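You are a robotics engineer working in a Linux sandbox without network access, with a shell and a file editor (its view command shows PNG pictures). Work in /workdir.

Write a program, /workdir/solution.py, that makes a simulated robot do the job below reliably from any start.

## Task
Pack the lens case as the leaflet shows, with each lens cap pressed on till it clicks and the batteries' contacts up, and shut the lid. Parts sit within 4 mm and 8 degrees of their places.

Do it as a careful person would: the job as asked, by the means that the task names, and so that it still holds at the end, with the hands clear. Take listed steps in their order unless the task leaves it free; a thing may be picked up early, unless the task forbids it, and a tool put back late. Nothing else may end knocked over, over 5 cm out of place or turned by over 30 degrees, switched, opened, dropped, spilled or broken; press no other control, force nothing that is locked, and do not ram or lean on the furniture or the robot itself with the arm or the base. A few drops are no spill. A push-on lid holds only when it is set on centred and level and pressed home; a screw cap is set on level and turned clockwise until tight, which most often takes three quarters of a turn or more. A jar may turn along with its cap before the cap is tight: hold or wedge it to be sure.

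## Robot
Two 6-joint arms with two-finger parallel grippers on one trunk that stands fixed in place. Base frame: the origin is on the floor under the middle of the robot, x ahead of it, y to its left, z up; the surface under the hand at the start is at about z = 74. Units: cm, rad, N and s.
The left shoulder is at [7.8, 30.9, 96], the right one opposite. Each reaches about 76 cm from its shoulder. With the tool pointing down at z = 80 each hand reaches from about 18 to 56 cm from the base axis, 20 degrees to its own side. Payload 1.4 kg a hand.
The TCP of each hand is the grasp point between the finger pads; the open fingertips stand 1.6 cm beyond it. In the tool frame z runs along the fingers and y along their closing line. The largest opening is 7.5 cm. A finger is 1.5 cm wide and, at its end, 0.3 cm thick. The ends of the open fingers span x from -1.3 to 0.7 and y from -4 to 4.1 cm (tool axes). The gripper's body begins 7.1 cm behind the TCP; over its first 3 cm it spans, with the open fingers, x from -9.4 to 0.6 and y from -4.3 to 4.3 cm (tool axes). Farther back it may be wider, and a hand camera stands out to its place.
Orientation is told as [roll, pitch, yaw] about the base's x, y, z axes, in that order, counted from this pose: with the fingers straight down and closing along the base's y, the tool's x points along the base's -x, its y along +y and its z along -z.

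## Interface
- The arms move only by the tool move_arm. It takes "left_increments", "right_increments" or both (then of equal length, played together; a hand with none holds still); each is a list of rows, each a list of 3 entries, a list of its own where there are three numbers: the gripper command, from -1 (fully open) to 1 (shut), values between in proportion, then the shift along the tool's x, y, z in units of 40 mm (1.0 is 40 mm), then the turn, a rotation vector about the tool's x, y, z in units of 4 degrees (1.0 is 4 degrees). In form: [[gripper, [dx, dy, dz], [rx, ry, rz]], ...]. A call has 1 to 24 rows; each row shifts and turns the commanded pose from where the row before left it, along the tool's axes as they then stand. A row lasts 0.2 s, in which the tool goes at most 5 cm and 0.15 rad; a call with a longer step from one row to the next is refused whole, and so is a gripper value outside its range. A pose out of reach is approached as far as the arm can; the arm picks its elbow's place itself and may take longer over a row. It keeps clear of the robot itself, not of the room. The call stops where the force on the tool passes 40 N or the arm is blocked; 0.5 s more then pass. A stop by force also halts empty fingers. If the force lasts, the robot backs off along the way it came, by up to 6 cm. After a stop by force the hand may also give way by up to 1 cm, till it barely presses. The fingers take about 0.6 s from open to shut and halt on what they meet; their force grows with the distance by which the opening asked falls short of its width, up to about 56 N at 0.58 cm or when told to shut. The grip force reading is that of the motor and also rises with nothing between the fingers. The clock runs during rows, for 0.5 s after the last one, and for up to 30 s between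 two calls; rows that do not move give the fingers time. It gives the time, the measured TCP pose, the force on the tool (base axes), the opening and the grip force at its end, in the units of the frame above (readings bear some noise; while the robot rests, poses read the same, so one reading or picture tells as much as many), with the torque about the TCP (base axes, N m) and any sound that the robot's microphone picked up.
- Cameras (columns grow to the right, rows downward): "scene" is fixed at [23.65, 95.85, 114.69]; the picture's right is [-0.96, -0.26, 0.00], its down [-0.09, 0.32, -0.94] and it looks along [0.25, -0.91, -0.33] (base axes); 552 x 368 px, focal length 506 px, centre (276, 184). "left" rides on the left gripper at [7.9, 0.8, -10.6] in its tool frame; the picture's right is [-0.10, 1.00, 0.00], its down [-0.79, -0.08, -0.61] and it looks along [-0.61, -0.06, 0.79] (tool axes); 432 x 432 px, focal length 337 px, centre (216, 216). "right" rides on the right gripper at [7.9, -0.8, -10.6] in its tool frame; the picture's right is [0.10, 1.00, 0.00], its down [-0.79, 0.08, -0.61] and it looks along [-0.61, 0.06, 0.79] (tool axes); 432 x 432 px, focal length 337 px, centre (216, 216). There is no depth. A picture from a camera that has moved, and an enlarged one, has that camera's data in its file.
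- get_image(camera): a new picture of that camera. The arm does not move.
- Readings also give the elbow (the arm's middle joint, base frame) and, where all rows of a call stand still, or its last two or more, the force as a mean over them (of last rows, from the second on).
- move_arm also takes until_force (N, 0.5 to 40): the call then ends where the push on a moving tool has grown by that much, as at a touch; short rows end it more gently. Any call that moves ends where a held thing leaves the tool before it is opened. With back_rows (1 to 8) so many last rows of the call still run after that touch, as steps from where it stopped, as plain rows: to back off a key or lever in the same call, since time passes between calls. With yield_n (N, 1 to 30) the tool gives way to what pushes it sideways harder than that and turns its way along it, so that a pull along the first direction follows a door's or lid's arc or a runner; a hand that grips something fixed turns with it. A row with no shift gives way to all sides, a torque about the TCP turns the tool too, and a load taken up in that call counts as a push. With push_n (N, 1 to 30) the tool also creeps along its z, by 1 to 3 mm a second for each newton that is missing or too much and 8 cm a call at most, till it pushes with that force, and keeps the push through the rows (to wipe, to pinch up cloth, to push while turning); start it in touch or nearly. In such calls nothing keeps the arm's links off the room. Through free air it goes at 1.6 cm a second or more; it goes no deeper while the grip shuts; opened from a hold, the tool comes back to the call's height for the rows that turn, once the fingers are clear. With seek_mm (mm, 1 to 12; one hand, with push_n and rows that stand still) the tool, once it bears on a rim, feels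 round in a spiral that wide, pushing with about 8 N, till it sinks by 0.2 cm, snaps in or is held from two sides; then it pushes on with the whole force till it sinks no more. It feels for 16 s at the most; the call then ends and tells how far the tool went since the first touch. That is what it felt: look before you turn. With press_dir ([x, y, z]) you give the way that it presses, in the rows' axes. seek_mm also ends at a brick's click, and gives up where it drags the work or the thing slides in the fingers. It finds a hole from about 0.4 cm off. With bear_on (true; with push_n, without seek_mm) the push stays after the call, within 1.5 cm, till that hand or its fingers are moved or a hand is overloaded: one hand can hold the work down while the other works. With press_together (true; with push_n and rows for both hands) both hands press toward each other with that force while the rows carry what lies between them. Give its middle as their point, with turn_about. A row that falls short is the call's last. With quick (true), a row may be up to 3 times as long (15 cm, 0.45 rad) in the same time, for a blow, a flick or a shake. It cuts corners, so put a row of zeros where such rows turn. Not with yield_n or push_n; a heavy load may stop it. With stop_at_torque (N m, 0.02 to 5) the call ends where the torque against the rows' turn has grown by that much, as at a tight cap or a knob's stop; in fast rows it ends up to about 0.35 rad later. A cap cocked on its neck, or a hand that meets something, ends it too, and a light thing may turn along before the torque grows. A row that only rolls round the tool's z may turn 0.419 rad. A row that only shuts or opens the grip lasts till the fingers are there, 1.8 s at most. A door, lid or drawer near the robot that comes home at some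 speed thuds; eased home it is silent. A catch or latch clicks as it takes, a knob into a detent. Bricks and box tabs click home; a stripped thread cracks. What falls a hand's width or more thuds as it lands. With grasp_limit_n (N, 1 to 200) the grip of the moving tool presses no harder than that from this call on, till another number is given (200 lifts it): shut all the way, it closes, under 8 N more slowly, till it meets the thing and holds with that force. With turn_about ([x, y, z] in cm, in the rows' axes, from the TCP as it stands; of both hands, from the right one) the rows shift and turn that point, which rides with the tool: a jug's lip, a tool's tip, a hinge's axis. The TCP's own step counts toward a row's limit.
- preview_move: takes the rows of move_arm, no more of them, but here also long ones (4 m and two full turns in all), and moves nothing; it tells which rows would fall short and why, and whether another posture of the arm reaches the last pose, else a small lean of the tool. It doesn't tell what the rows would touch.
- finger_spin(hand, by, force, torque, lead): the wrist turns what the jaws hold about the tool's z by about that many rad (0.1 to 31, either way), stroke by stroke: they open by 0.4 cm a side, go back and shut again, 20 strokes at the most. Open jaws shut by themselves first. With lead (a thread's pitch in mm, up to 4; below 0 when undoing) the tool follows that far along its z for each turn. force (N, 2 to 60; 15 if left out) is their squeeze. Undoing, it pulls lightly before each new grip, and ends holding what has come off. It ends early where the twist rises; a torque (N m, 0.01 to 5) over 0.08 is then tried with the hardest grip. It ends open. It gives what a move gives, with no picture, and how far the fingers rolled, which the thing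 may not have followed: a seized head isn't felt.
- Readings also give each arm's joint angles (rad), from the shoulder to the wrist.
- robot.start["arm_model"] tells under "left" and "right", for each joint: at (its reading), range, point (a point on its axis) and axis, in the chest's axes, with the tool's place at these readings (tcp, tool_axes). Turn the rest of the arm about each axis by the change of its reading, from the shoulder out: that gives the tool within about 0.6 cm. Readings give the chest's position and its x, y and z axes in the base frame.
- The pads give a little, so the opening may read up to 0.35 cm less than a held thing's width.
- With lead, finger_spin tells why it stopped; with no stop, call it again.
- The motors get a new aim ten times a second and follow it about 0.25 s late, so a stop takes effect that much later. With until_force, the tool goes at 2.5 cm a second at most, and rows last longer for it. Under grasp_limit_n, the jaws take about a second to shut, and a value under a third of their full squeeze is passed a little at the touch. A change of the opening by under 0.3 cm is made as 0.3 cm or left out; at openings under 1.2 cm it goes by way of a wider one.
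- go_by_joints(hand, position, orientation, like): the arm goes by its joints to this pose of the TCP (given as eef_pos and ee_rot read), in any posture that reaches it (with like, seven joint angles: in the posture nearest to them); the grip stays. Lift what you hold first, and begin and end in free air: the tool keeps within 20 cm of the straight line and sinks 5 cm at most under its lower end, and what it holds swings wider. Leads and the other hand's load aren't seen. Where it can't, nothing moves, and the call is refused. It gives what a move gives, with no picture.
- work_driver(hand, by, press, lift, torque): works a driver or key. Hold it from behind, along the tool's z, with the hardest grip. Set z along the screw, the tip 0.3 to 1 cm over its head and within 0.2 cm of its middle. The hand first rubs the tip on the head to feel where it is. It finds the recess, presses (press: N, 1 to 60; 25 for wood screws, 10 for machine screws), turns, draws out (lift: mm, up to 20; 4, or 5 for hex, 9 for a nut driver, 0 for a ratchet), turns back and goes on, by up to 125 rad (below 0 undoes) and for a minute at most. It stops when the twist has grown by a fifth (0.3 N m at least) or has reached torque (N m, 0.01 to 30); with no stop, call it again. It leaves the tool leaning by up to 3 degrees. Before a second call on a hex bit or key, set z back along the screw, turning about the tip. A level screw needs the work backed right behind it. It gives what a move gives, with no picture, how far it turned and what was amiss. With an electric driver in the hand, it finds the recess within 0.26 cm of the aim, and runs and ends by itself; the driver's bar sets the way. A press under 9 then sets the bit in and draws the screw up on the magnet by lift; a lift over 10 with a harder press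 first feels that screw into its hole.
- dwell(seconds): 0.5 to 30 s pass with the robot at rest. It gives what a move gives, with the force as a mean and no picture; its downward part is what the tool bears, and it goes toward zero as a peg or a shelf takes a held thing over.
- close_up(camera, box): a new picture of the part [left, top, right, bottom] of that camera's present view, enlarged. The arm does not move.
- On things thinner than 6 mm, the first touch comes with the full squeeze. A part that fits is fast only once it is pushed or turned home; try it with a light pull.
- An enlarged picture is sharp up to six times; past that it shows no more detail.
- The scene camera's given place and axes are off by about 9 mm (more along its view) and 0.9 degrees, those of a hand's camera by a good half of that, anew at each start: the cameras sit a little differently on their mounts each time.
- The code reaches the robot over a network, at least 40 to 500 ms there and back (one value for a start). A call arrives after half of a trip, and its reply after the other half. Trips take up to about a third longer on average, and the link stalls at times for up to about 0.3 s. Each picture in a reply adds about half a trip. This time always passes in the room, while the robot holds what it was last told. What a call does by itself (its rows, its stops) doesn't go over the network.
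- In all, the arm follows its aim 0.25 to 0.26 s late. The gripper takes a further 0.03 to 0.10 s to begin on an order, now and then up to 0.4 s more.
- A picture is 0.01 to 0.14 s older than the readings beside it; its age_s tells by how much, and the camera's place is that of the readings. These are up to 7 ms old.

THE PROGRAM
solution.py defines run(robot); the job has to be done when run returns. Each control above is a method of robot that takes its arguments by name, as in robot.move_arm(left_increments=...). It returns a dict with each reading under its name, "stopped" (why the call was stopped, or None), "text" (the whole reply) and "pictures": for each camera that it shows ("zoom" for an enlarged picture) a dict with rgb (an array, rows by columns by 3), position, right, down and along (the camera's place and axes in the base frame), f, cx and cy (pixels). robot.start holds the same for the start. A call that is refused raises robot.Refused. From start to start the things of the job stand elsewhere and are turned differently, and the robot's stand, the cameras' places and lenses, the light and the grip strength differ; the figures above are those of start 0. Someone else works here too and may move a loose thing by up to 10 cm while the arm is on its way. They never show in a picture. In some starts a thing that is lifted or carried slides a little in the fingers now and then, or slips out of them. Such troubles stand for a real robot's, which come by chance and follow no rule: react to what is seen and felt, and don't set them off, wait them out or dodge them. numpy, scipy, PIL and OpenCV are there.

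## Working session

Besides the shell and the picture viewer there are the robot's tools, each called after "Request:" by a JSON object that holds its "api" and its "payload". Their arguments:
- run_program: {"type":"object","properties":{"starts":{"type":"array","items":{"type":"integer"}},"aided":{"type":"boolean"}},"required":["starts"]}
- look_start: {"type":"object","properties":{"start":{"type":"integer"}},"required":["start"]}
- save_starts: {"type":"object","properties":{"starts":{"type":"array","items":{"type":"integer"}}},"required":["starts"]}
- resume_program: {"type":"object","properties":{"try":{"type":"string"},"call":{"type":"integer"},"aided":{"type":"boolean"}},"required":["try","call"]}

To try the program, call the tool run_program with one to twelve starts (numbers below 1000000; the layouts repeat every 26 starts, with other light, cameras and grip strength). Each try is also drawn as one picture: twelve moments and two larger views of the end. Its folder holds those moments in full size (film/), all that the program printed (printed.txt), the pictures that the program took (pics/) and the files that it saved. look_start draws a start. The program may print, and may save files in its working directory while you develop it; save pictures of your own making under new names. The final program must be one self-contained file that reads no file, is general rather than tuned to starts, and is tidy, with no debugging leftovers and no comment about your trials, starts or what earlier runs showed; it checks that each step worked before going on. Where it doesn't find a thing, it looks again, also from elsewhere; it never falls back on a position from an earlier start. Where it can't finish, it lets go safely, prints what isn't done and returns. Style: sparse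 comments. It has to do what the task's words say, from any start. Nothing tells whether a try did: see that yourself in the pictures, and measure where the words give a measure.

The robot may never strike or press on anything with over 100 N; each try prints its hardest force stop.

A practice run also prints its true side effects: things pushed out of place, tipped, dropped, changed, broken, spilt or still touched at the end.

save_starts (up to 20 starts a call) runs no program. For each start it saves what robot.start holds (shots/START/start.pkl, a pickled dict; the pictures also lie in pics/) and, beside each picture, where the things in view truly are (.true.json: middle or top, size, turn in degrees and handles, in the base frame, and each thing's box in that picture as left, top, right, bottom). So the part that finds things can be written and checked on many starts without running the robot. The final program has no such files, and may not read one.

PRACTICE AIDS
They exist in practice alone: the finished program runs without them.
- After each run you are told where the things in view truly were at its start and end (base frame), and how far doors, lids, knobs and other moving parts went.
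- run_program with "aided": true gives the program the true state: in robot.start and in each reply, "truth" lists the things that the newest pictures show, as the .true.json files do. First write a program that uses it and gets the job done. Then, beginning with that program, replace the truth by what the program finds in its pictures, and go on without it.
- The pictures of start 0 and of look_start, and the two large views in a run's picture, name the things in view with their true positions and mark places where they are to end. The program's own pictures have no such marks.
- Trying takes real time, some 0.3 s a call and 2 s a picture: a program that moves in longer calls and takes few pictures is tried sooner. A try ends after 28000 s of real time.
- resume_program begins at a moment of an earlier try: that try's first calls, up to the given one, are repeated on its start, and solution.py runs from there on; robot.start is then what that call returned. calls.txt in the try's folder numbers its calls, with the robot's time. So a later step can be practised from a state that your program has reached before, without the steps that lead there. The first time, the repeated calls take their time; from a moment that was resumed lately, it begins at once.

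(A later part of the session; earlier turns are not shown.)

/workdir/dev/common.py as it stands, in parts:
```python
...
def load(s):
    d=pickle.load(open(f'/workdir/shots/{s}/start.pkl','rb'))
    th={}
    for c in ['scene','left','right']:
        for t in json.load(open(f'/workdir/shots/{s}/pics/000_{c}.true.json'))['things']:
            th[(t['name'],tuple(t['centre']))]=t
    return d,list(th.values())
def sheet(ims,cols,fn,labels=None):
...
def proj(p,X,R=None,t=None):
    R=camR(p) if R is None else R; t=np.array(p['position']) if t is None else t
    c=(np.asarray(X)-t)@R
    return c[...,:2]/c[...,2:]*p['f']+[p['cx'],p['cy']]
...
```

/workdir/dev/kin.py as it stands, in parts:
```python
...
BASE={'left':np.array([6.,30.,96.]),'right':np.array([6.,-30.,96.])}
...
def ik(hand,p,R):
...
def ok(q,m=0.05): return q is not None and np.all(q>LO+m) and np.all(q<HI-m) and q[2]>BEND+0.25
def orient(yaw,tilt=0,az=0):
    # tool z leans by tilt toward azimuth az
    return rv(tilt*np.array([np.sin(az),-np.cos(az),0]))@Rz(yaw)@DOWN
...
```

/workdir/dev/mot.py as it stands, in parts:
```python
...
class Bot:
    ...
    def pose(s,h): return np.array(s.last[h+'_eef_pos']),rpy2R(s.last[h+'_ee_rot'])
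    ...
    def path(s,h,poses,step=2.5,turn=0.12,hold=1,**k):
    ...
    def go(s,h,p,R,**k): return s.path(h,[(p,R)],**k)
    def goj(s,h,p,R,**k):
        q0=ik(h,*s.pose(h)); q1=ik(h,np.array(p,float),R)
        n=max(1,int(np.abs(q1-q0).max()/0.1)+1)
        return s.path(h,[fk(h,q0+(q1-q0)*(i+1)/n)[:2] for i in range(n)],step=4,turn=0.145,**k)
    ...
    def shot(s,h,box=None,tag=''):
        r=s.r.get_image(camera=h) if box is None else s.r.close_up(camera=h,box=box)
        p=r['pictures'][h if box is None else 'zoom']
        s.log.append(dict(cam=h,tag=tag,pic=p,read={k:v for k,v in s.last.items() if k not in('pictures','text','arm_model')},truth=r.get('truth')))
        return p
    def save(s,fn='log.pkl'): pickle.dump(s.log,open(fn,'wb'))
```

Request:
{"api": "run_program", "payload": {"starts": [0,1,2,3,4,5,6,7,8,9,10,11], "aided": true}}

```text
start 0: the program ran to its end; ended at 77 s after 57 calls; force stops 0; side effects: none; picture: runs/009_start0/film.png
truly, at the start (base frame, cm): lens case middle [34.4, -3.1, 75.9], turned -90.0 degrees; red-ringed lens middle [36.9, 20.3, 76.4], turned 43.0 degrees; yellow-ringed lens middle [46.4, 35.8, 76.6], turned 146.0 degrees; green-ringed lens middle [58.6, 9.1, 76.7], turned 87.0 degrees; white-ringed lens middle [35.4, 31.4, 76.9], turned 76.0 degrees; orange filter middle [53.9, 16.2, 77.1], turned -80.0 degrees; blue filter middle [52.5, 24.5, 77.1], turned -80.0 degrees; grey filter middle [53.2, 20.4, 77.1], turned -80.0 degrees; camera battery middle [30.3, -32.7, 76.6], turned 4.0 degrees; camera battery middle [36.5, -28.0, 76.6], turned -14.0 degrees; red lens cap middle [30.6, -43.9, 74.7], turned -62.0 degrees; green lens cap middle [45.1, -40.7, 74.7], turned -172.0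 degrees; white lens cap middle [59.1, -17.1, 74.7], turned 5.0 degrees; lens case lid middle [50.3, -3.0, 85.5], turned to 108.0 degrees (shut 0.0, open 108.0); filter rack middle [53.2, 20.4, 75.0], turned -80.0 degrees
truly, at the end (base frame, cm): lens case middle [34.4, -3.1, 75.9], turned -90.0 degrees; red-ringed lens middle [36.9, 20.3, 76.4], turned 43.0 degrees; yellow-ringed lens middle [46.4, 35.8, 76.6], turned 146.0 degrees; green-ringed lens middle [58.6, 9.1, 76.7], turned 87.0 degrees; white-ringed lens middle [35.4, 31.4, 76.9], turned 76.0 degrees; orange filter middle [53.9, 16.2, 77.1], turned -80.0 degrees; blue filter middle [52.5, 24.5, 77.1], turned -80.0 degrees; grey filter middle [53.2, 20.4, 77.1], turned -80.0 degrees; camera battery middle [30.3, -32.7, 76.6], turned 4.0 degrees; camera battery middle [36.5, -28.0, 76.6], turned -14.0 degrees; red lens cap middle [30.6, -43.9, 74.7], turned -62.0 degrees; green lens cap middle [45.1, -40.7, 74.7], turned -172.0 degrees
truly, parts that move: lens case lid turns from 0 (shut) to 108 (open) degrees: 108 at the start, 108 to 108 on the way, 108 at the end

start 1: the program ran to its end; ended at 76 s after 57 calls; force stops 0; side effects: none; picture: runs/009_start1/film.png
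truly, at the start (base frame, cm): lens case middle [37.3, -1.8, 75.9], turned -91.0 degrees; red-ringed lens middle [38.0, 41.4, 76.4], turned 81.0 degrees; yellow-ringed lens middle [32.2, 21.2, 76.6], turned -107.0 degrees; green-ringed lens middle [28.7, 31.8, 76.7], turned -151.0 degrees; orange filter middle [52.9, 21.8, 77.1], turned -92.0 degrees; blue filter middle [53.1, 30.2, 77.1], turned -92.0 degrees; grey filter middle [53.0, 26.0, 77.1], turned -92.0 degrees; camera battery middle [28.4, -21.7, 76.6], turned -39.0 degrees; camera battery middle [38.3, -40.8, 76.6], turned 59.0 degrees; red lens cap middle [36.0, -23.8, 74.7], turned 172.0 degrees; yellow lens cap middle [48.1, -36.1, 74.7], turned 155.0 degrees; green lens cap middle [27.8, -47.9, 74.7], turned -144.0 degrees; lens case lid middle [53.2, -2.1, 85.5], turned to 108.0 degrees (shut 0.0, open 108.0); filter rack middle [53.0, 26.0, 75.0], turned -92.0 degrees
truly, at the end (base frame, cm): lens case middle [37.3, -1.8, 75.9], turned -91.0 degrees; red-ringed lens middle [38.0, 41.4, 76.4], turned 81.0 degrees; yellow-ringed lens middle [32.2, 21.2, 76.6], turned -107.0 degrees; green-ringed lens middle [28.7, 31.8, 76.7], turned -151.0 degrees; orange filter middle [52.9, 21.8, 77.1], turned -92.0 degrees; blue filter middle [53.1, 30.2, 77.1], turned -92.0 degrees; grey filter middle [53.0, 26.0, 77.1], turned -92.0 degrees; camera battery middle [28.4, -21.7, 76.6], turned -39.0 degrees; camera battery middle [38.3, -40.8, 76.6], turned 59.0 degrees; red lens cap middle [36.0, -23.8, 74.7], turned 172.0 degrees; yellow lens cap middle [48.1, -36.1, 74.7], turned 155.0 degrees; green lens cap middle [27.8, -47.9, 74.7], turned -144.0 degrees; white lens cap middle [27.8, -34.6, 74.7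], turned 15.0 degrees; filter rack middle [53.0, 26.0, 75.0], turned -92.0 degrees
truly, parts that move: lens case lid turns from 0 (shut) to 108 (open) degrees: 108 at the start, 108 to 108 on the way, 108 at the end

start 2: the program ran to its end; ended at 77 s after 57 calls; force stops 0; side effects: none; picture: runs/009_start2/film.png
truly, at the start (base frame, cm): lens case middle [48.7, -11.7, 75.9], turned 176.0 degrees; red-ringed lens middle [33.0, 31.8, 76.4], turned 22.0 degrees; yellow-ringed lens middle [29.7, 12.4, 76.6], turned -156.0 degrees; green-ringed lens middle [55.4, 29.8, 76.7], turned 2.0 degrees; white-ringed lens middle [34.4, 22.9, 76.9], turned 96.0 degrees; orange filter middle [48.3, 8.8, 77.1], turned -117.0 degrees; blue filter middle [52.1, 16.3, 77.1], turned -117.0 degrees; grey filter middle [50.2, 12.5, 77.1], turned -117.0 degrees; camera battery middle [24.5, -41.6, 76.6], turned 176.0 degrees; camera battery middle [59.6, -36.2, 76.6], turned -167.0 degrees; red lens cap middle [39.3, -45.2, 74.7], turned 126.0 degrees; yellow lens cap middle [34.3, -31.8, 74.7], turned -74.0 degrees; green lens cap middle [27.4, -15.0, 74.7], turned -113.0 degrees; white lens cap middle [48.7, -39.2, 74.7], turned 67.0 degrees; lens case lid middle [47.5, -27.6, 85.5], turned to 108.0 degrees (shut 0.0, open 108.0); filter rack middle [50.2, 12.5, 75.0], turned -117.0 degrees
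truly, at the end (base frame, cm): lens case middle [48.7, -11.7, 75.9], turned 176.0 degrees; red-ringed lens middle [33.0, 31.8, 76.4], turned 22.0 degrees; yellow-ringed lens middle [29.7, 12.4, 76.6], turned -156.0 degrees; green-ringed lens middle [55.4, 29.8, 76.7], turned 2.0 degrees; white-ringed lens middle [34.4, 22.9, 76.9], turned 96.0 degrees; orange filter middle [48.3, 8.8, 77.1], turned -117.0 degrees; grey filter middle [50.2, 12.5, 77.1], turned -117.0 degrees; camera battery middle [24.5, -41.6, 76.6], turned 176.0 degrees; camera battery middle [59.6, -36.2, 76.6], turned -167.0 degrees; red lens cap middle [39.3, -45.2, 74.7], turned 126.0 degrees; yellow lens cap middle [34.3, -31.8, 74.7], turned -74.0 degrees; green lens cap middle [27.4, -15.0, 74.7], turned -113.0 degrees; white lens cap middle [48.7, -39.2, 74.7], turned 67.0 degrees; lens case lid middle [47.5, -27.6, 85.5], turned to 108.0 degrees (shut 0.0, open 108.0)
truly, parts that move: lens case lid turns from 0 (shut) to 108 (open) degrees: 108 at the start, 108 to 108 on the way, 108 at the end

start 3: the program ran to its end; ended at 94 s after 57 calls; force stops 0; side effects: none; picture: runs/009_start3/film.png
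truly, at the start (base frame, cm): lens case middle [49.5, -6.2, 75.9], turned -83.0 degrees; red-ringed lens middle [54.7, 16.9, 76.4], turned -73.0 degrees; yellow-ringed lens middle [44.4, 42.1, 76.6], turned -91.0 degrees; green-ringed lens middle [39.7, 30.7, 76.7], turned 96.0 degrees; white-ringed lens middle [46.1, 21.9, 76.9], turned 140.0 degrees; orange filter middle [58.5, 26.3, 77.1], turned -73.0 degrees; blue filter middle [56.0, 34.3, 77.1], turned -73.0 degrees; grey filter middle [57.3, 30.3, 77.1], turned -73.0 degrees; camera battery middle [40.3, -37.9, 76.6], turned -8.0 degrees; camera battery middle [41.4, -25.9, 76.6], turned -177.0 degrees; red lens cap middle [64.6, -43.3, 74.7], turned 179.0 degrees; yellow lens cap middle [70.2, -25.2, 74.7], turned -78.0 degrees; green lens cap middle [56.1, -34.7, 74.7], turned 12.0 degrees; white lens cap middle [47.6, -45.0, 74.7], turned -123.0 degrees; lens case lid middle [65.3, -4.3, 85.5], turned to 108.0 degrees (shut 0.0, open 108.0); filter rack middle [57.3, 30.3, 75.0], turned -73.0 degrees
truly, at the end (base frame, cm): lens case middle [49.5, -6.2, 75.9], turned -83.0 degrees; red-ringed lens middle [54.7, 16.9, 76.4], turned -73.0 degrees; yellow-ringed lens middle [44.4, 42.1, 76.6], turned -91.0 degrees; green-ringed lens middle [39.7, 30.7, 76.7], turned 96.0 degrees; white-ringed lens middle [46.1, 21.9, 76.9], turned 140.0 degrees; orange filter middle [58.5, 26.3, 77.1], turned -73.0 degrees; blue filter middle [56.0, 34.3, 77.1], turned -73.0 degrees; grey filter middle [57.3, 30.3, 77.1], turned -73.0 degrees; camera battery middle [40.3, -37.9, 76.6], turned -8.0 degrees; camera battery middle [41.4, -25.9, 76.6], turned -177.0 degrees; red lens cap middle [64.6, -43.3, 74.7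], turned 179.0 degrees; yellow lens cap middle [70.2, -25.2, 74.7], turned -78.0 degrees; green lens cap middle [56.1, -34.7, 74.7], turned 12.0 degrees; white lens cap middle [47.6, -45.0, 74.7], turned -123.0 degrees
truly, parts that move: lens case lid turns from 0 (shut) to 108 (open) degrees: 108 at the start, 108 to 108 on the way, 108 at the end

start 4: the program ran to its end; ended at 84 s after 57 calls; force stops 0; side effects: none; picture: runs/009_start4/film.png
truly, at the start (base frame, cm): lens case middle [47.2, -9.1, 75.9], turned -154.0 degrees; red-ringed lens middle [30.0, 20.5, 76.4], turned 98.0 degrees; yellow-ringed lens middle [39.7, 17.1, 76.6], turned -88.0 degrees; green-ringed lens middle [30.3, 35.8, 76.7], turned 7.0 degrees; white-ringed lens middle [40.4, 25.8, 76.9], turned 116.0 degrees; orange filter middle [53.9, 14.2, 77.1], turned -79.0 degrees; blue filter middle [52.3, 22.4, 77.1], turned -79.0 degrees; grey filter middle [53.1, 18.3, 77.1], turned -79.0 degrees; camera battery middle [32.5, -34.0, 76.6], turned 54.0 degrees; camera battery middle [25.3, -29.5, 76.6], turned -90.0 degrees; red lens cap middle [43.8, -50.1, 74.7], turned -58.0 degrees; yellow lens cap middle [58.1, -35.8, 74.7], turned -89.0 degrees; green lens cap middle [41.0, -31.0, 74.7], turned 93.0 degrees; white lens cap middle [39.3, -41.2, 74.7], turned 3.0 degrees; lens case lid middle [54.2, -23.3, 85.5], turned to 108.0 degrees (shut 0.0, open 108.0); filter rack middle [53.1, 18.3, 75.0], turned -79.0 degrees
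truly, at the end (base frame, cm): lens case middle [47.2, -9.1, 75.9], turned -154.0 degrees; red-ringed lens middle [30.0, 20.5, 76.4], turned 98.0 degrees; yellow-ringed lens middle [39.7, 17.1, 76.6], turned -88.0 degrees; green-ringed lens middle [30.3, 35.8, 76.7], turned 7.0 degrees; white-ringed lens middle [40.4, 25.8, 76.9], turned 116.0 degrees; orange filter middle [53.9, 14.2, 77.1], turned -79.0 degrees; blue filter middle [52.3, 22.4, 77.1], turned -79.0 degrees; grey filter middle [53.1, 18.3, 77.1], turned -79.0 degrees; camera battery middle [32.5, -34.0, 76.6], turned 54.0 degrees; camera battery middle [25.3, -29.5, 76.6], turned -90.0 degrees; red lens cap middle [43.8, -50.1, 74.7], turned -58.0 degrees; yellow lens cap middle [58.1, -35.8, 74.7], turned -89.0 degrees; green lens cap middle [41.0, -31.0, 74.7], turned 93.0 degrees; white lens cap middle [39.3, -41.2, 74.7], turned 3.0 degrees; lens case lid middle [54.2, -23.3, 85.5], turned to 108.0 degrees (shut 0.0, open 108.0)
truly, parts that move: lens case lid turns from 0 (shut) to 108 (open) degrees: 108 at the start, 108 to 108 on the way, 108 at the end

start 5: the program ran to its end; ended at 87 s after 57 calls; force stops 0; side effects: none; picture: runs/009_start5/film.png
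truly, at the start (base frame, cm): lens case middle [34.3, -8.4, 75.9], turned -89.0 degrees; red-ringed lens middle [33.6, 14.0, 76.4], turned 44.0 degrees; yellow-ringed lens middle [28.7, 30.0, 76.6], turned 164.0 degrees; green-ringed lens middle [23.9, 14.3, 76.7], turned -25.0 degrees; white-ringed lens middle [47.4, 32.7, 76.9], turned 152.0 degrees; orange filter middle [45.2, 15.4, 77.1], turned -82.0 degrees; blue filter middle [44.1, 23.7, 77.1], turned -82.0 degrees; grey filter middle [44.6, 19.5, 77.1], turned -82.0 degrees; camera battery middle [26.7, -43.0, 76.6], turned -137.0 degrees; camera battery middle [44.7, -27.7, 76.6], turned 151.0 degrees; red lens cap middle [33.7, -33.7, 74.7], turned -53.0 degrees; yellow lens cap middle [45.3, -50.7, 74.7], turned -64.0 degrees; green lens cap middle [34.9, -42.3, 74.7], turned 92.0 degrees; white lens cap middle [58.9, -31.9, 74.7], turned -47.0 degrees; lens case lid middle [50.2, -8.1, 85.5], turned to 108.0 degrees (shut 0.0, open 108.0); filter rack middle [44.6, 19.5, 75.0], turned -82.0 degrees
truly, at the end (base frame, cm): lens case middle [34.3, -8.4, 75.9], turned -89.0 degrees; red-ringed lens middle [33.6, 14.0, 76.4], turned 44.0 degrees; yellow-ringed lens middle [28.7, 30.0, 76.6], turned 164.0 degrees; green-ringed lens middle [23.9, 14.3, 76.7], turned -25.0 degrees; white-ringed lens middle [47.4, 32.7, 76.9], turned 152.0 degrees; orange filter middle [45.2, 15.4, 77.1], turned -82.0 degrees; blue filter middle [44.1, 23.7, 77.1], turned -82.0 degrees; grey filter middle [44.6, 19.5, 77.1], turned -82.0 degrees; camera battery middle [26.7, -43.0, 76.6], turned -137.0 degrees; camera battery middle [44.7, -27.7, 76.6], turned 151.0 degrees; red lens cap middle [33.7, -33.7, 74.7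], turned -53.0 degrees; yellow lens cap middle [45.3, -50.7, 74.7], turned -64.0 degrees; green lens cap middle [34.9, -42.3, 74.7], turned 92.0 degrees; white lens cap middle [58.9, -31.9, 74.7], turned -47.0 degrees; filter rack middle [44.6, 19.5, 75.0], turned -82.0 degrees
truly, parts that move: lens case lid turns from 0 (shut) to 108 (open) degrees: 108 at the start, 108 to 108 on the way, 108 at the end

start 6: the program ran to its end; ended at 93 s after 57 calls; force stops 0; side effects: none; picture: runs/009_start6/film.png
truly, at the start (base frame, cm): lens case middle [43.2, 3.2, 75.9], turned -89.0 degrees; red-ringed lens middle [30.5, 33.0, 76.4], turned -98.0 degrees; yellow-ringed lens middle [32.9, 47.9, 76.6], turned 131.0 degrees; green-ringed lens middle [47.8, 47.4, 76.7], turned 24.0 degrees; white-ringed lens middle [66.0, 41.1, 76.9], turned 81.0 degrees; orange filter middle [53.9, 27.7, 77.1], turned -57.0 degrees; blue filter middle [49.3, 34.8, 77.1], turned -57.0 degrees; grey filter middle [51.6, 31.3, 77.1], turned -57.0 degrees; camera battery middle [38.0, -20.0, 76.6], turned -91.0 degrees; camera battery middle [41.6, -41.7, 76.6], turned 162.0 degrees; red lens cap middle [69.6, -6.6, 74.7], turned 132.0 degrees; green lens cap middle [31.5, -21.3, 74.7], turned -136.0 degrees; white lens cap middle [35.4, -32.4, 74.7], turned -131.0 degrees; filter rack middle [51.6, 31.3, 75.0], turned -57.0 degrees
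truly, at the end (base frame, cm): lens case middle [43.2, 3.2, 75.9], turned -89.0 degrees; red-ringed lens middle [30.5, 33.0, 76.4], turned -98.0 degrees; yellow-ringed lens middle [32.9, 47.9, 76.6], turned 131.0 degrees; green-ringed lens middle [47.8, 47.4, 76.7], turned 24.0 degrees; white-ringed lens middle [66.0, 41.1, 76.9], turned 81.0 degrees; orange filter middle [53.9, 27.7, 77.1], turned -57.0 degrees; blue filter middle [49.3, 34.8, 77.1], turned -57.0 degrees; grey filter middle [51.6, 31.3, 77.1], turned -57.0 degrees; camera battery middle [38.0, -20.0, 76.6], turned -91.0 degrees; camera battery middle [41.6, -41.7, 76.6], turned 162.0 degrees; red lens cap middle [69.6, -6.6, 74.7], turned 132.0 degrees; green lens cap middle [31.5, -21.3, 74.7], turned -136.0 degrees; white lens cap middle [35.4, -32.4, 74.7], turned -131.0 degrees; filter rack middle [51.6, 31.3, 75.0], turned -57.0 degrees
truly, parts that move: lens case lid turns from 0 (shut) to 108 (open) degrees: 108 at the start, 108 to 108 on the way, 108 at the end

start 7: the program ran to its end; ended at 92 s after 57 calls; force stops 0; side effects: none; picture: runs/009_start7/film.png
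truly, at the start (base frame, cm): lens case middle [35.2, -11.3, 75.9], turned -87.0 degrees; red-ringed lens middle [54.9, -10.1, 76.4], turned -80.0 degrees; yellow-ringed lens middle [28.0, 14.9, 76.6], turned 125.0 degrees; green-ringed lens middle [51.8, 27.9, 76.7], turned 161.0 degrees; white-ringed lens middle [32.4, 26.9, 76.9], turned -119.0 degrees; orange filter middle [45.6, 10.0, 77.1], turned -103.0 degrees; blue filter middle [47.5, 18.1, 77.1], turned -103.0 degrees; grey filter middle [46.6, 14.1, 77.1], turned -103.0 degrees; camera battery middle [42.2, -31.0, 76.6], turned 80.0 degrees; camera battery middle [25.0, -40.7, 76.6], turned 14.0 degrees; red lens cap middle [36.0, -45.4, 74.7], turned -50.0 degrees; yellow lens cap middle [48.5, -37.0, 74.7], turned 87.0 degrees; green lens cap middle [66.1, -24.5, 74.7], turned -82.0 degrees; white lens cap middle [32.0, -36.9, 74.7], turned -13.0 degrees; filter rack middle [46.6, 14.1, 75.0], turned -103.0 degrees; lens case lid middle [51.1, -10.5, 85.5], turned to 108.0 degrees (shut 0.0, open 108.0)
truly, at the end (base frame, cm): lens case middle [35.2, -11.3, 75.9], turned -87.0 degrees; red-ringed lens middle [54.9, -10.1, 76.4], turned -80.0 degrees; yellow-ringed lens middle [28.0, 14.9, 76.6], turned 125.0 degrees; green-ringed lens middle [51.8, 27.9, 76.7], turned 161.0 degrees; white-ringed lens middle [32.4, 26.9, 76.9], turned -119.0 degrees; orange filter middle [45.6, 10.0, 77.1], turned -103.0 degrees; blue filter middle [47.5, 18.1, 77.1], turned -103.0 degrees; grey filter middle [46.6, 14.1, 77.1], turned -103.0 degrees; camera battery middle [42.2, -31.0, 76.6], turned 80.0 degrees; camera battery middle [25.0, -40.7, 76.6], turned 14.0 degrees; red lens cap middle [36.0, -45.4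, 74.7], turned -50.0 degrees; yellow lens cap middle [48.5, -37.0, 74.7], turned 87.0 degrees; green lens cap middle [66.1, -24.5, 74.7], turned -82.0 degrees; white lens cap middle [32.0, -36.9, 74.7], turned -13.0 degrees; lens case lid middle [51.1, -10.5, 85.5], turned to 108.0 degrees (shut 0.0, open 108.0); filter rack middle [46.6, 14.1, 75.0], turned -103.0 degrees
truly, parts that move: lens case lid turns from 0 (shut) to 108 (open) degrees: 108 at the start, 108 to 108 on the way, 108 at the end

start 8: the program ran to its end; ended at 99 s after 57 calls; force stops 0; side effects: none; picture: runs/009_start8/film.png
truly, at the start (base frame, cm): lens case middle [59.4, 3.4, 75.9], turned -5.0 degrees; red-ringed lens middle [31.5, 15.7, 76.4], turned -158.0 degrees; yellow-ringed lens middle [46.4, 49.7, 76.6], turned -121.0 degrees; green-ringed lens middle [33.9, 25.7, 76.7], turned -17.0 degrees; white-ringed lens middle [36.7, 34.6, 76.9], turned -147.0 degrees; orange filter middle [50.5, 25.1, 77.1], turned -107.0 degrees; blue filter middle [53.0, 33.1, 77.1], turned -107.0 degrees; grey filter middle [51.8, 29.1, 77.1], turned -107.0 degrees; camera battery middle [46.3, -29.7, 76.6], turned 165.0 degrees; camera battery middle [40.8, -20.2, 76.6], turned -10.0 degrees; red lens cap middle [33.7, -10.3, 74.7], turned -172.0 degrees; yellow lens cap middle [54.9, -22.6, 74.7], turned 157.0 degrees; green lens cap middle [32.5, 1.7, 74.7], turned 11.0 degrees; white lens cap middle [59.4, -12.7, 74.7], turned 127.0 degrees; filter rack middle [51.8, 29.1, 75.0], turned -107.0 degrees; lens case lid middle [60.8, 19.2, 85.5], turned to 107.7 degrees (shut 0.0, open 108.0)
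truly, at the end (base frame, cm): lens case middle [59.4, 3.4, 75.9], turned -5.0 degrees; red-ringed lens middle [31.5, 15.7, 76.4], turned -158.0 degrees; yellow-ringed lens middle [46.4, 49.7, 76.6], turned -121.0 degrees; green-ringed lens middle [33.9, 25.7, 76.7], turned -17.0 degrees; white-ringed lens middle [36.7, 34.6, 76.9], turned -147.0 degrees; orange filter middle [50.5, 25.1, 77.1], turned -107.0 degrees; blue filter middle [53.0, 33.1, 77.1], turned -107.0 degrees; grey filter middle [51.8, 29.1, 77.1], turned -107.0 degrees; camera battery middle [46.3, -29.7, 76.6], turned 165.0 degrees; camera battery middle [40.8, -20.2, 76.6], turned -10.0 degrees; red lens cap middle [33.7, -10.3, 74.7], turned -172.0 degrees; yellow lens cap middle [54.9, -22.6, 74.7], turned 157.0 degrees; green lens cap middle [32.5, 1.7, 74.7], turned 11.0 degrees; white lens cap middle [59.4, -12.7, 74.7], turned 127.0 degrees; filter rack middle [51.8, 29.1, 75.0], turned -107.0 degrees
truly, parts that move: lens case lid turns from 0 (shut) to 108 (open) degrees: 107.7 at the start, 107.7 to 107.7 on the way, 107.7 at the end

start 9: the program ran to its end; ended at 93 s after 57 calls; force stops 0; side effects: none; picture: runs/009_start9/film.png
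truly, at the start (base frame, cm): lens case middle [43.5, -7.8, 75.9], turned -174.0 degrees; red-ringed lens middle [44.9, 19.7, 76.4], turned 67.0 degrees; yellow-ringed lens middle [41.3, 28.6, 76.6], turned 88.0 degrees; green-ringed lens middle [45.7, 10.9, 76.7], turned -89.0 degrees; white-ringed lens middle [62.0, 18.0, 76.9], turned 27.0 degrees; orange filter middle [58.5, 30.4, 77.1], turned -66.0 degrees; blue filter middle [55.0, 38.1, 77.1], turned -66.0 degrees; grey filter middle [56.8, 34.3, 77.1], turned -66.0 degrees; camera battery middle [33.8, -39.6, 76.6], turned 102.0 degrees; camera battery middle [40.8, -38.7, 76.6], turned 98.0 degrees; red lens cap middle [65.5, -33.1, 74.7], turned 123.0 degrees; yellow lens cap middle [46.8, -25.0, 74.7], turned 31.0 degrees; green lens cap middle [54.9, -30.9, 74.7], turned 112.0 degrees; white lens cap middle [32.3, -23.9, 74.7], turned 114.0 degrees; lens case lid middle [45.1, -23.6, 85.5], turned to 108.0 degrees (shut 0.0, open 108.0); filter rack middle [56.8, 34.3, 75.0], turned -66.0 degrees
truly, at the end (base frame, cm): lens case middle [43.5, -7.8, 75.9], turned -174.0 degrees; red-ringed lens middle [44.9, 19.7, 76.4], turned 67.0 degrees; yellow-ringed lens middle [41.3, 28.6, 76.6], turned 88.0 degrees; green-ringed lens middle [45.7, 10.9, 76.7], turned -89.0 degrees; white-ringed lens middle [62.0, 18.0, 76.9], turned 27.0 degrees; blue filter middle [55.0, 38.1, 77.1], turned -66.0 degrees; grey filter middle [56.8, 34.3, 77.1], turned -66.0 degrees; camera battery middle [33.8, -39.6, 76.6], turned 102.0 degrees; camera battery middle [40.8, -38.7, 76.6], turned 98.0 degrees; red lens cap middle [65.5, -33.1, 74.7], turned 123.0 degrees; yellow lens cap middle [46.8, -25.0, 74.7],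 turned 31.0 degrees; green lens cap middle [54.9, -30.9, 74.7], turned 112.0 degrees; white lens cap middle [32.3, -23.9, 74.7], turned 114.0 degrees; lens case lid middle [45.1, -23.6, 85.5], turned to 108.0 degrees (shut 0.0, open 108.0); filter rack middle [56.8, 34.3, 75.0], turned -66.0 degrees
truly, parts that move: lens case lid turns from 0 (shut) to 108 (open) degrees: 108 at the start, 108 to 108 on the way, 108 at the end

start 10: the program ran to its end; ended at 77 s after 57 calls; force stops 0; side effects: none; picture: runs/009_start10/film.png
truly, at the start (base frame, cm): lens case middle [47.5, -6.5, 75.9], turned -111.0 degrees; red-ringed lens middle [37.9, 22.0, 76.4], turned 53.0 degrees; yellow-ringed lens middle [35.9, 31.5, 76.6], turned -160.0 degrees; green-ringed lens middle [49.7, 20.5, 76.7], turned -100.0 degrees; white-ringed lens middle [46.7, 32.4, 76.9], turned 99.0 degrees; orange filter middle [58.3, 25.0, 77.1], turned -90.0 degrees; blue filter middle [58.4, 33.4, 77.1], turned -90.0 degrees; grey filter middle [58.4, 29.2, 77.1], turned -90.0 degrees; camera battery middle [69.5, -32.7, 76.6], turned 135.0 degrees; camera battery middle [46.6, -40.6, 76.6], turned 150.0 degrees; red lens cap middle [53.1, -33.3, 74.7], turned -143.0 degrees; yellow lens cap middle [73.8, -14.7, 74.7], turned 128.0 degrees; green lens cap middle [37.7, -36.0, 74.7], turned 151.0 degrees; lens case lid middle [62.3, -12.2, 85.5], turned to 108.0 degrees (shut 0.0, open 108.0); filter rack middle [58.4, 29.2, 75.0], turned -90.0 degrees
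truly, at the end (base frame, cm): lens case middle [47.5, -6.5, 75.9], turned -111.0 degrees; red-ringed lens middle [37.9, 22.0, 76.4], turned 53.0 degrees; yellow-ringed lens middle [35.9, 31.5, 76.6], turned -160.0 degrees; green-ringed lens middle [49.7, 20.5, 76.7], turned -100.0 degrees; white-ringed lens middle [46.7, 32.4, 76.9], turned 99.0 degrees; orange filter middle [58.3, 25.0, 77.1], turned -90.0 degrees; blue filter middle [58.4, 33.4, 77.1], turned -90.0 degrees; grey filter middle [58.4, 29.2, 77.1], turned -90.0 degrees; camera battery middle [69.5, -32.7, 76.6], turned 135.0 degrees; camera battery middle [46.6, -40.6, 76.6], turned 150.0 degrees; red lens cap middle [53.1, -33.3, 74.7], turned -143.0 degrees; yellow lens cap middle [73.8, -14.7, 74.7], turned 128.0 degrees; green lens cap middle [37.7, -36.0, 74.7], turned 151.0 degrees
truly, parts that move: lens case lid turns from 0 (shut) to 108 (open) degrees: 108 at the start, 108 to 108 on the way, 108 at the end

start 11: the program ran to its end; ended at 89 s after 57 calls; force stops 0; side effects: none; picture: runs/009_start11/film.png
truly, at the start (base frame, cm): lens case middle [36.3, 14.2, 75.9], turned -89.0 degrees; red-ringed lens middle [29.7, 37.5, 76.4], turned 47.0 degrees; yellow-ringed lens middle [24.1, 47.1, 76.6], turned -134.0 degrees; green-ringed lens middle [40.0, 42.7, 76.7], turned 28.0 degrees; white-ringed lens middle [26.8, 57.3, 76.9], turned -16.0 degrees; orange filter middle [49.3, 45.0, 77.1], turned -119.0 degrees; blue filter middle [53.4, 52.3, 77.1], turned -119.0 degrees; grey filter middle [51.3, 48.6, 77.1], turned -119.0 degrees; camera battery middle [22.7, 15.0, 76.6], turned -72.0 degrees; red lens cap middle [49.2, -12.2, 74.7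], turned -44.0 degrees; green lens cap middle [63.9, 15.1, 74.7], turned -137.0 degrees; white lens cap middle [39.0, -30.7, 74.7], turned 82.0 degrees; filter rack middle [51.3, 48.6, 75.0], turned -119.0 degrees
truly, at the end (base frame, cm): lens case middle [36.3, 14.2, 75.9], turned -89.0 degrees; red-ringed lens middle [29.7, 37.5, 76.4], turned 47.0 degrees; yellow-ringed lens middle [24.1, 47.1, 76.6], turned -134.0 degrees; green-ringed lens middle [40.0, 42.7, 76.7], turned 28.0 degrees; white-ringed lens middle [26.8, 57.3, 76.9], turned -16.0 degrees; orange filter middle [49.3, 45.0, 77.1], turned -119.0 degrees; blue filter middle [53.4, 52.3, 77.1], turned -119.0 degrees; grey filter middle [51.3, 48.6, 77.1], turned -119.0 degrees; camera battery middle [22.7, 15.0, 76.6], turned -72.0 degrees; camera battery middle [58.9, -13.1, 76.6], turned 91.0 degrees; red lens cap middle [49.2, -12.2, 74.7], turned -44.0 degrees; yellow lens cap middle [35.2, -11.3, 74.7], turned -134.0 degrees; green lens cap middle [63.9, 15.1, 74.7], turned -137.0 degrees; white lens cap middle [39.0, -30.7, 74.7], turned 82.0 degrees; filter rack middle [51.3, 48.6, 75.0], turned -119.0 degrees; lens case lid middle [52.2, 14.4, 85.5], turned to 108.0 degrees (shut 0.0, open 108.0)
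truly, parts that move: lens case lid turns from 0 (shut) to 108 (open) degrees: 108 at the start, 108 to 108 on the way, 108 at the end
```

```bash
cd /workdir; python3 - <<'E'
import sys; sys.path.insert(0,'dev')
from common import *
L=pickle.load(open('runs/009_start7/log.pkl','rb'))
sheet([cv2.resize(l['pic']['rgb'],(324,324),interpolation=cv2.INTER_AREA) for l in L[:24]],6,'view/a.png',list(range(24)))
for s in range(12):
    L=pickle.load(open(f'runs/009_start{s}/log.pkl','rb'))
    th={(t['name'],tuple(t['centre'])):t for l in L for t in l['truth']}
    known=set((t['name'],tuple(t['centre'])) for t in load(s)[1])
    print(s,len(th),[(k,th[k].get('yaw')) for k in th if k not in known])
E
```

```text
0 17 [(('yellow lens cap', (53.5, -7.1, 74.7)), -154.0), (('leaflet', (75.0, 33.9, 87.3)), -84.0)]
1 17 [(('white lens cap', (27.8, -34.6, 74.7)), 15.0), (('leaflet', (73.7, 35.1, 87.3)), -96.0), (('white-ringed lens', (56.3, -0.5, 76.9)), 14.0)]
2 16 []
3 17 [(('leaflet', (79.7, 29.1, 87.3)), -74.0)]
4 17 [(('leaflet', (75.6, 30.4, 87.3)), -82.0)]
5 17 [(('leaflet', (69.7, 16.3, 87.3)), -110.0)]
6 17 [(('yellow lens cap', (59.7, -14.1, 74.7)), 105.0), (('lens case lid', (59.1, 3.3, 85.5)), None), (('leaflet', (80.8, 39.2, 87.3)), -92.0)]
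7 17 [(('leaflet', (74.3, 18.6, 87.3)), -100.0)]
8 17 [(('leaflet', (75.4, 42.4, 87.3)), -92.0)]
9 16 []
10 17 [(('white lens cap', (67.3, 3.2, 74.7)), 136.0), (('leaflet', (83.4, 36.9, 87.3)), -82.0)]
11 17 [(('camera battery', (58.9, -13.1, 76.6)), 91.0), (('lens case lid', (52.2, 14.4, 85.5)), None), (('yellow lens cap', (35.2, -11.3, 74.7)), -134.0), (('leaflet', (71.5, 47.4, 87.3)), -98.0)]
```

View /workdir/view/a.png

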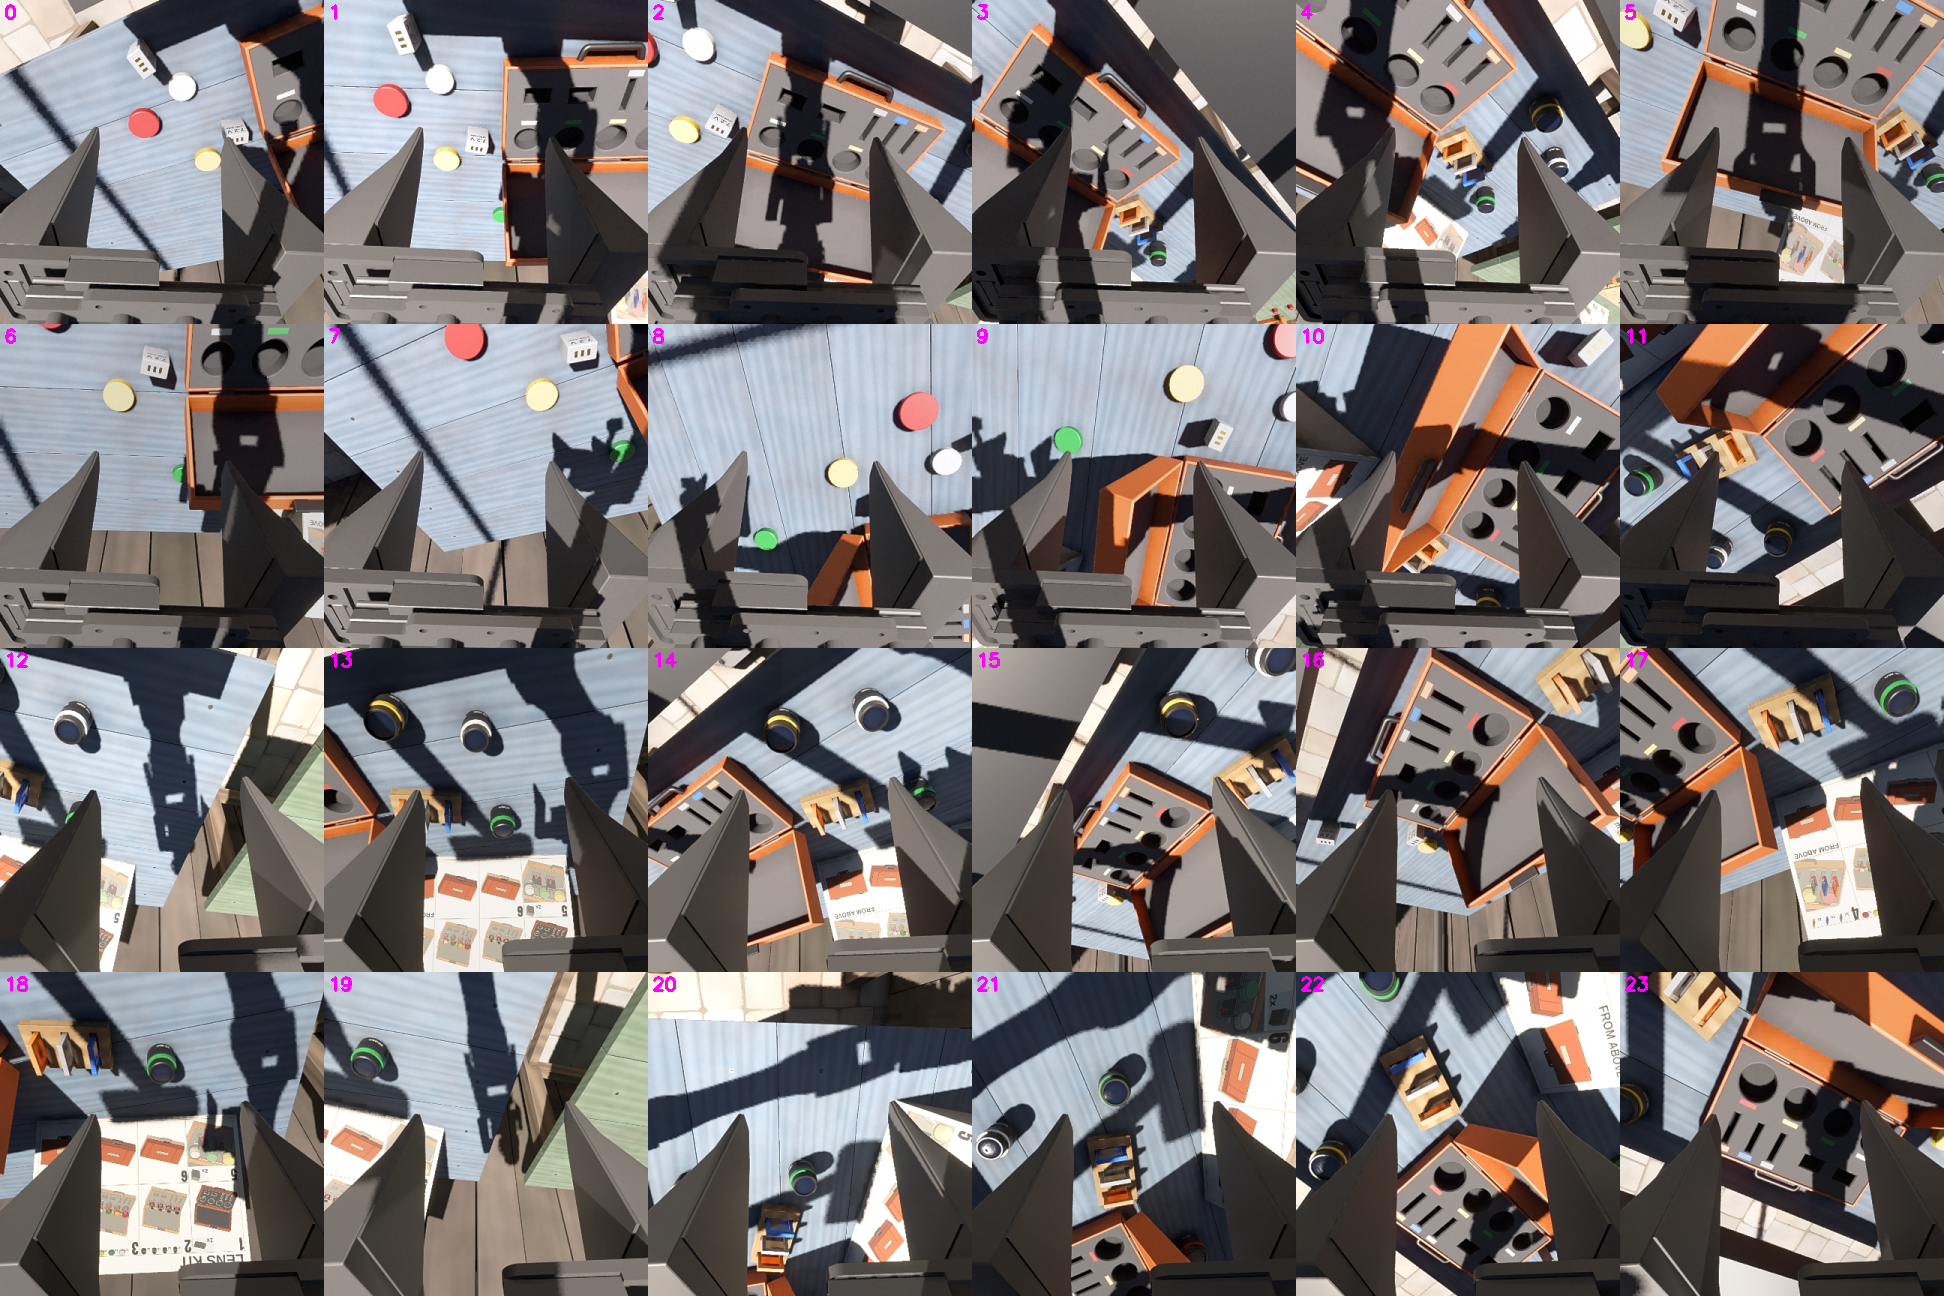

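```bash
cd /workdir; cat > solution.py <<'E'
import sys; sys.path.insert(0,'/workdir/dev')
from mot import *
from common import proj
def run(robot):
    b=Bot(robot); T=robot.start['truth']
    for h,sg in(('right',-1),('left',1)):
        p,R=b.pose(h); b.go(h,[p[0],p[1],101],R); b.goj(h,[25,sg*40,100],orient(0))
    for t in T:
        n=t['name']; c=np.array(t['centre'])
        if n in('lens case','lens case lid','orange filter','blue filter','grey filter'): continue
        h='left' if c[1]>0 else 'right'; az=np.arctan2(*(c-BASE[h])[1::-1])
        if abs(c[1])<22: continue
        for th,back,up in((0.0,3,12),(0.45,12,7.5)):
            R=orient(az,th,az); p=c+[-back*np.cos(az),-back*np.sin(az),up]
            if not ok(ik(h,p,R)): R=orient(az,0.3,az)
            if not ok(ik(h,p,R)): continue
            b.goj(h,p,R,hold=2); pic=b.shot(h,tag=n)
            u,v=proj(pic,c); w=(6 if 'rack' not in n else 10)*337/np.linalg.norm(c-pic['position'])*0.8
            b.shot(h,[int(np.clip(x,0,432)) for x in(u-w,v-w,u+w,v+w)],tag=n)
    b.save()
E
```

```text
(no output)
```

Request:
{"api": "run_program", "payload": {"starts": [21], "aided": true}}

```text
start 21: the program ran to its end; ended at 81 s after 58 calls; force stops 0; side effects: none; picture: runs/010_start21/film.png
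truly, at the start (base frame, cm): lens case middle [46.0, 0.4, 75.9], turned -77.0 degrees; red-ringed lens middle [39.7, 25.0, 76.4], turned -169.0 degrees; yellow-ringed lens middle [27.2, 15.2, 76.6], turned 140.0 degrees; green-ringed lens middle [48.1, 32.1, 76.7], turned -166.0 degrees; white-ringed lens middle [32.0, 29.1, 76.9], turned -151.0 degrees; orange filter middle [57.4, 28.3, 77.1], turned -92.0 degrees; blue filter middle [57.7, 36.7, 77.1], turned -92.0 degrees; grey filter middle [57.6, 32.5, 77.1], turned -92.0 degrees; camera battery middle [32.4, -26.6, 76.6], turned 109.0 degrees; camera battery middle [30.9, -34.9, 76.6], turned 39.0 degrees; red lens cap middle [47.7, -29.3, 74.7], turned -60.0 degrees; yellow lens cap middle [56.7, -35.7, 74.7], turned -118.0 degrees; green lens cap middle [39.0, -26.5, 74.7], turned 36.0 degrees; lens case lid middle [61.5, 3.9, 85.5], turned to 108.0 degrees (shut 0.0, open 108.0); filter rack middle [57.6, 32.5, 75.0], turned -92.0 degrees
truly, at the end (base frame, cm): lens case middle [46.0, 0.4, 75.9], turned -77.0 degrees; red-ringed lens middle [39.7, 25.0, 76.4], turned -169.0 degrees; yellow-ringed lens middle [27.2, 15.2, 76.6], turned 140.0 degrees; green-ringed lens middle [48.1, 32.1, 76.7], turned -166.0 degrees; white-ringed lens middle [31.6, 21.5, 76.9], turned -149.0 degrees; orange filter middle [57.4, 28.3, 77.1], turned -92.0 degrees; blue filter middle [57.7, 36.7, 77.1], turned -92.0 degrees; grey filter middle [57.6, 32.5, 77.1], turned -92.0 degrees; camera battery middle [32.4, -26.6, 76.6], turned 109.0 degrees; camera battery middle [30.9, -34.9, 76.6], turned 39.0 degrees; red lens cap middle [47.7, -29.3, 74.7], turned -60.0 degrees; yellow lens cap middle [56.7, -35.7, 74.7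], turned -118.0 degrees; green lens cap middle [39.0, -26.5, 74.7], turned 36.0 degrees; white lens cap middle [66.8, -10.0, 74.7], turned 9.0 degrees; filter rack middle [57.6, 32.5, 75.0], turned -92.0 degrees; leaflet middle [76.8, 31.0, 87.3], turned -93.0 degrees
truly, parts that move: lens case lid turns from 0 (shut) to 108 (open) degrees: 108 at the start, 108 to 108 on the way, 108 at the end
```

```bash
cd /workdir; d=$(ls -d runs/* | tail -1); python3 - <<E
import sys; sys.path.insert(0,'dev')
from common import *
L=pickle.load(open('$d/log.pkl','rb'))[1::2]
print([l['tag'] for l in L])
sheet([(255*(l['pic']['rgb']/255.)**0.7).astype(np.uint8) for l in L[:10]+L[12:14]+L[-4:]],4,'view/a.png')
E
```

```text
['red-ringed lens', 'red-ringed lens', 'green-ringed lens', 'green-ringed lens', 'white-ringed lens', 'white-ringed lens', 'camera battery', 'camera battery', 'camera battery', 'camera battery', 'red lens cap', 'red lens cap', 'yellow lens cap', 'yellow lens cap', 'green lens cap', 'green lens cap', 'filter rack', 'filter rack']
```

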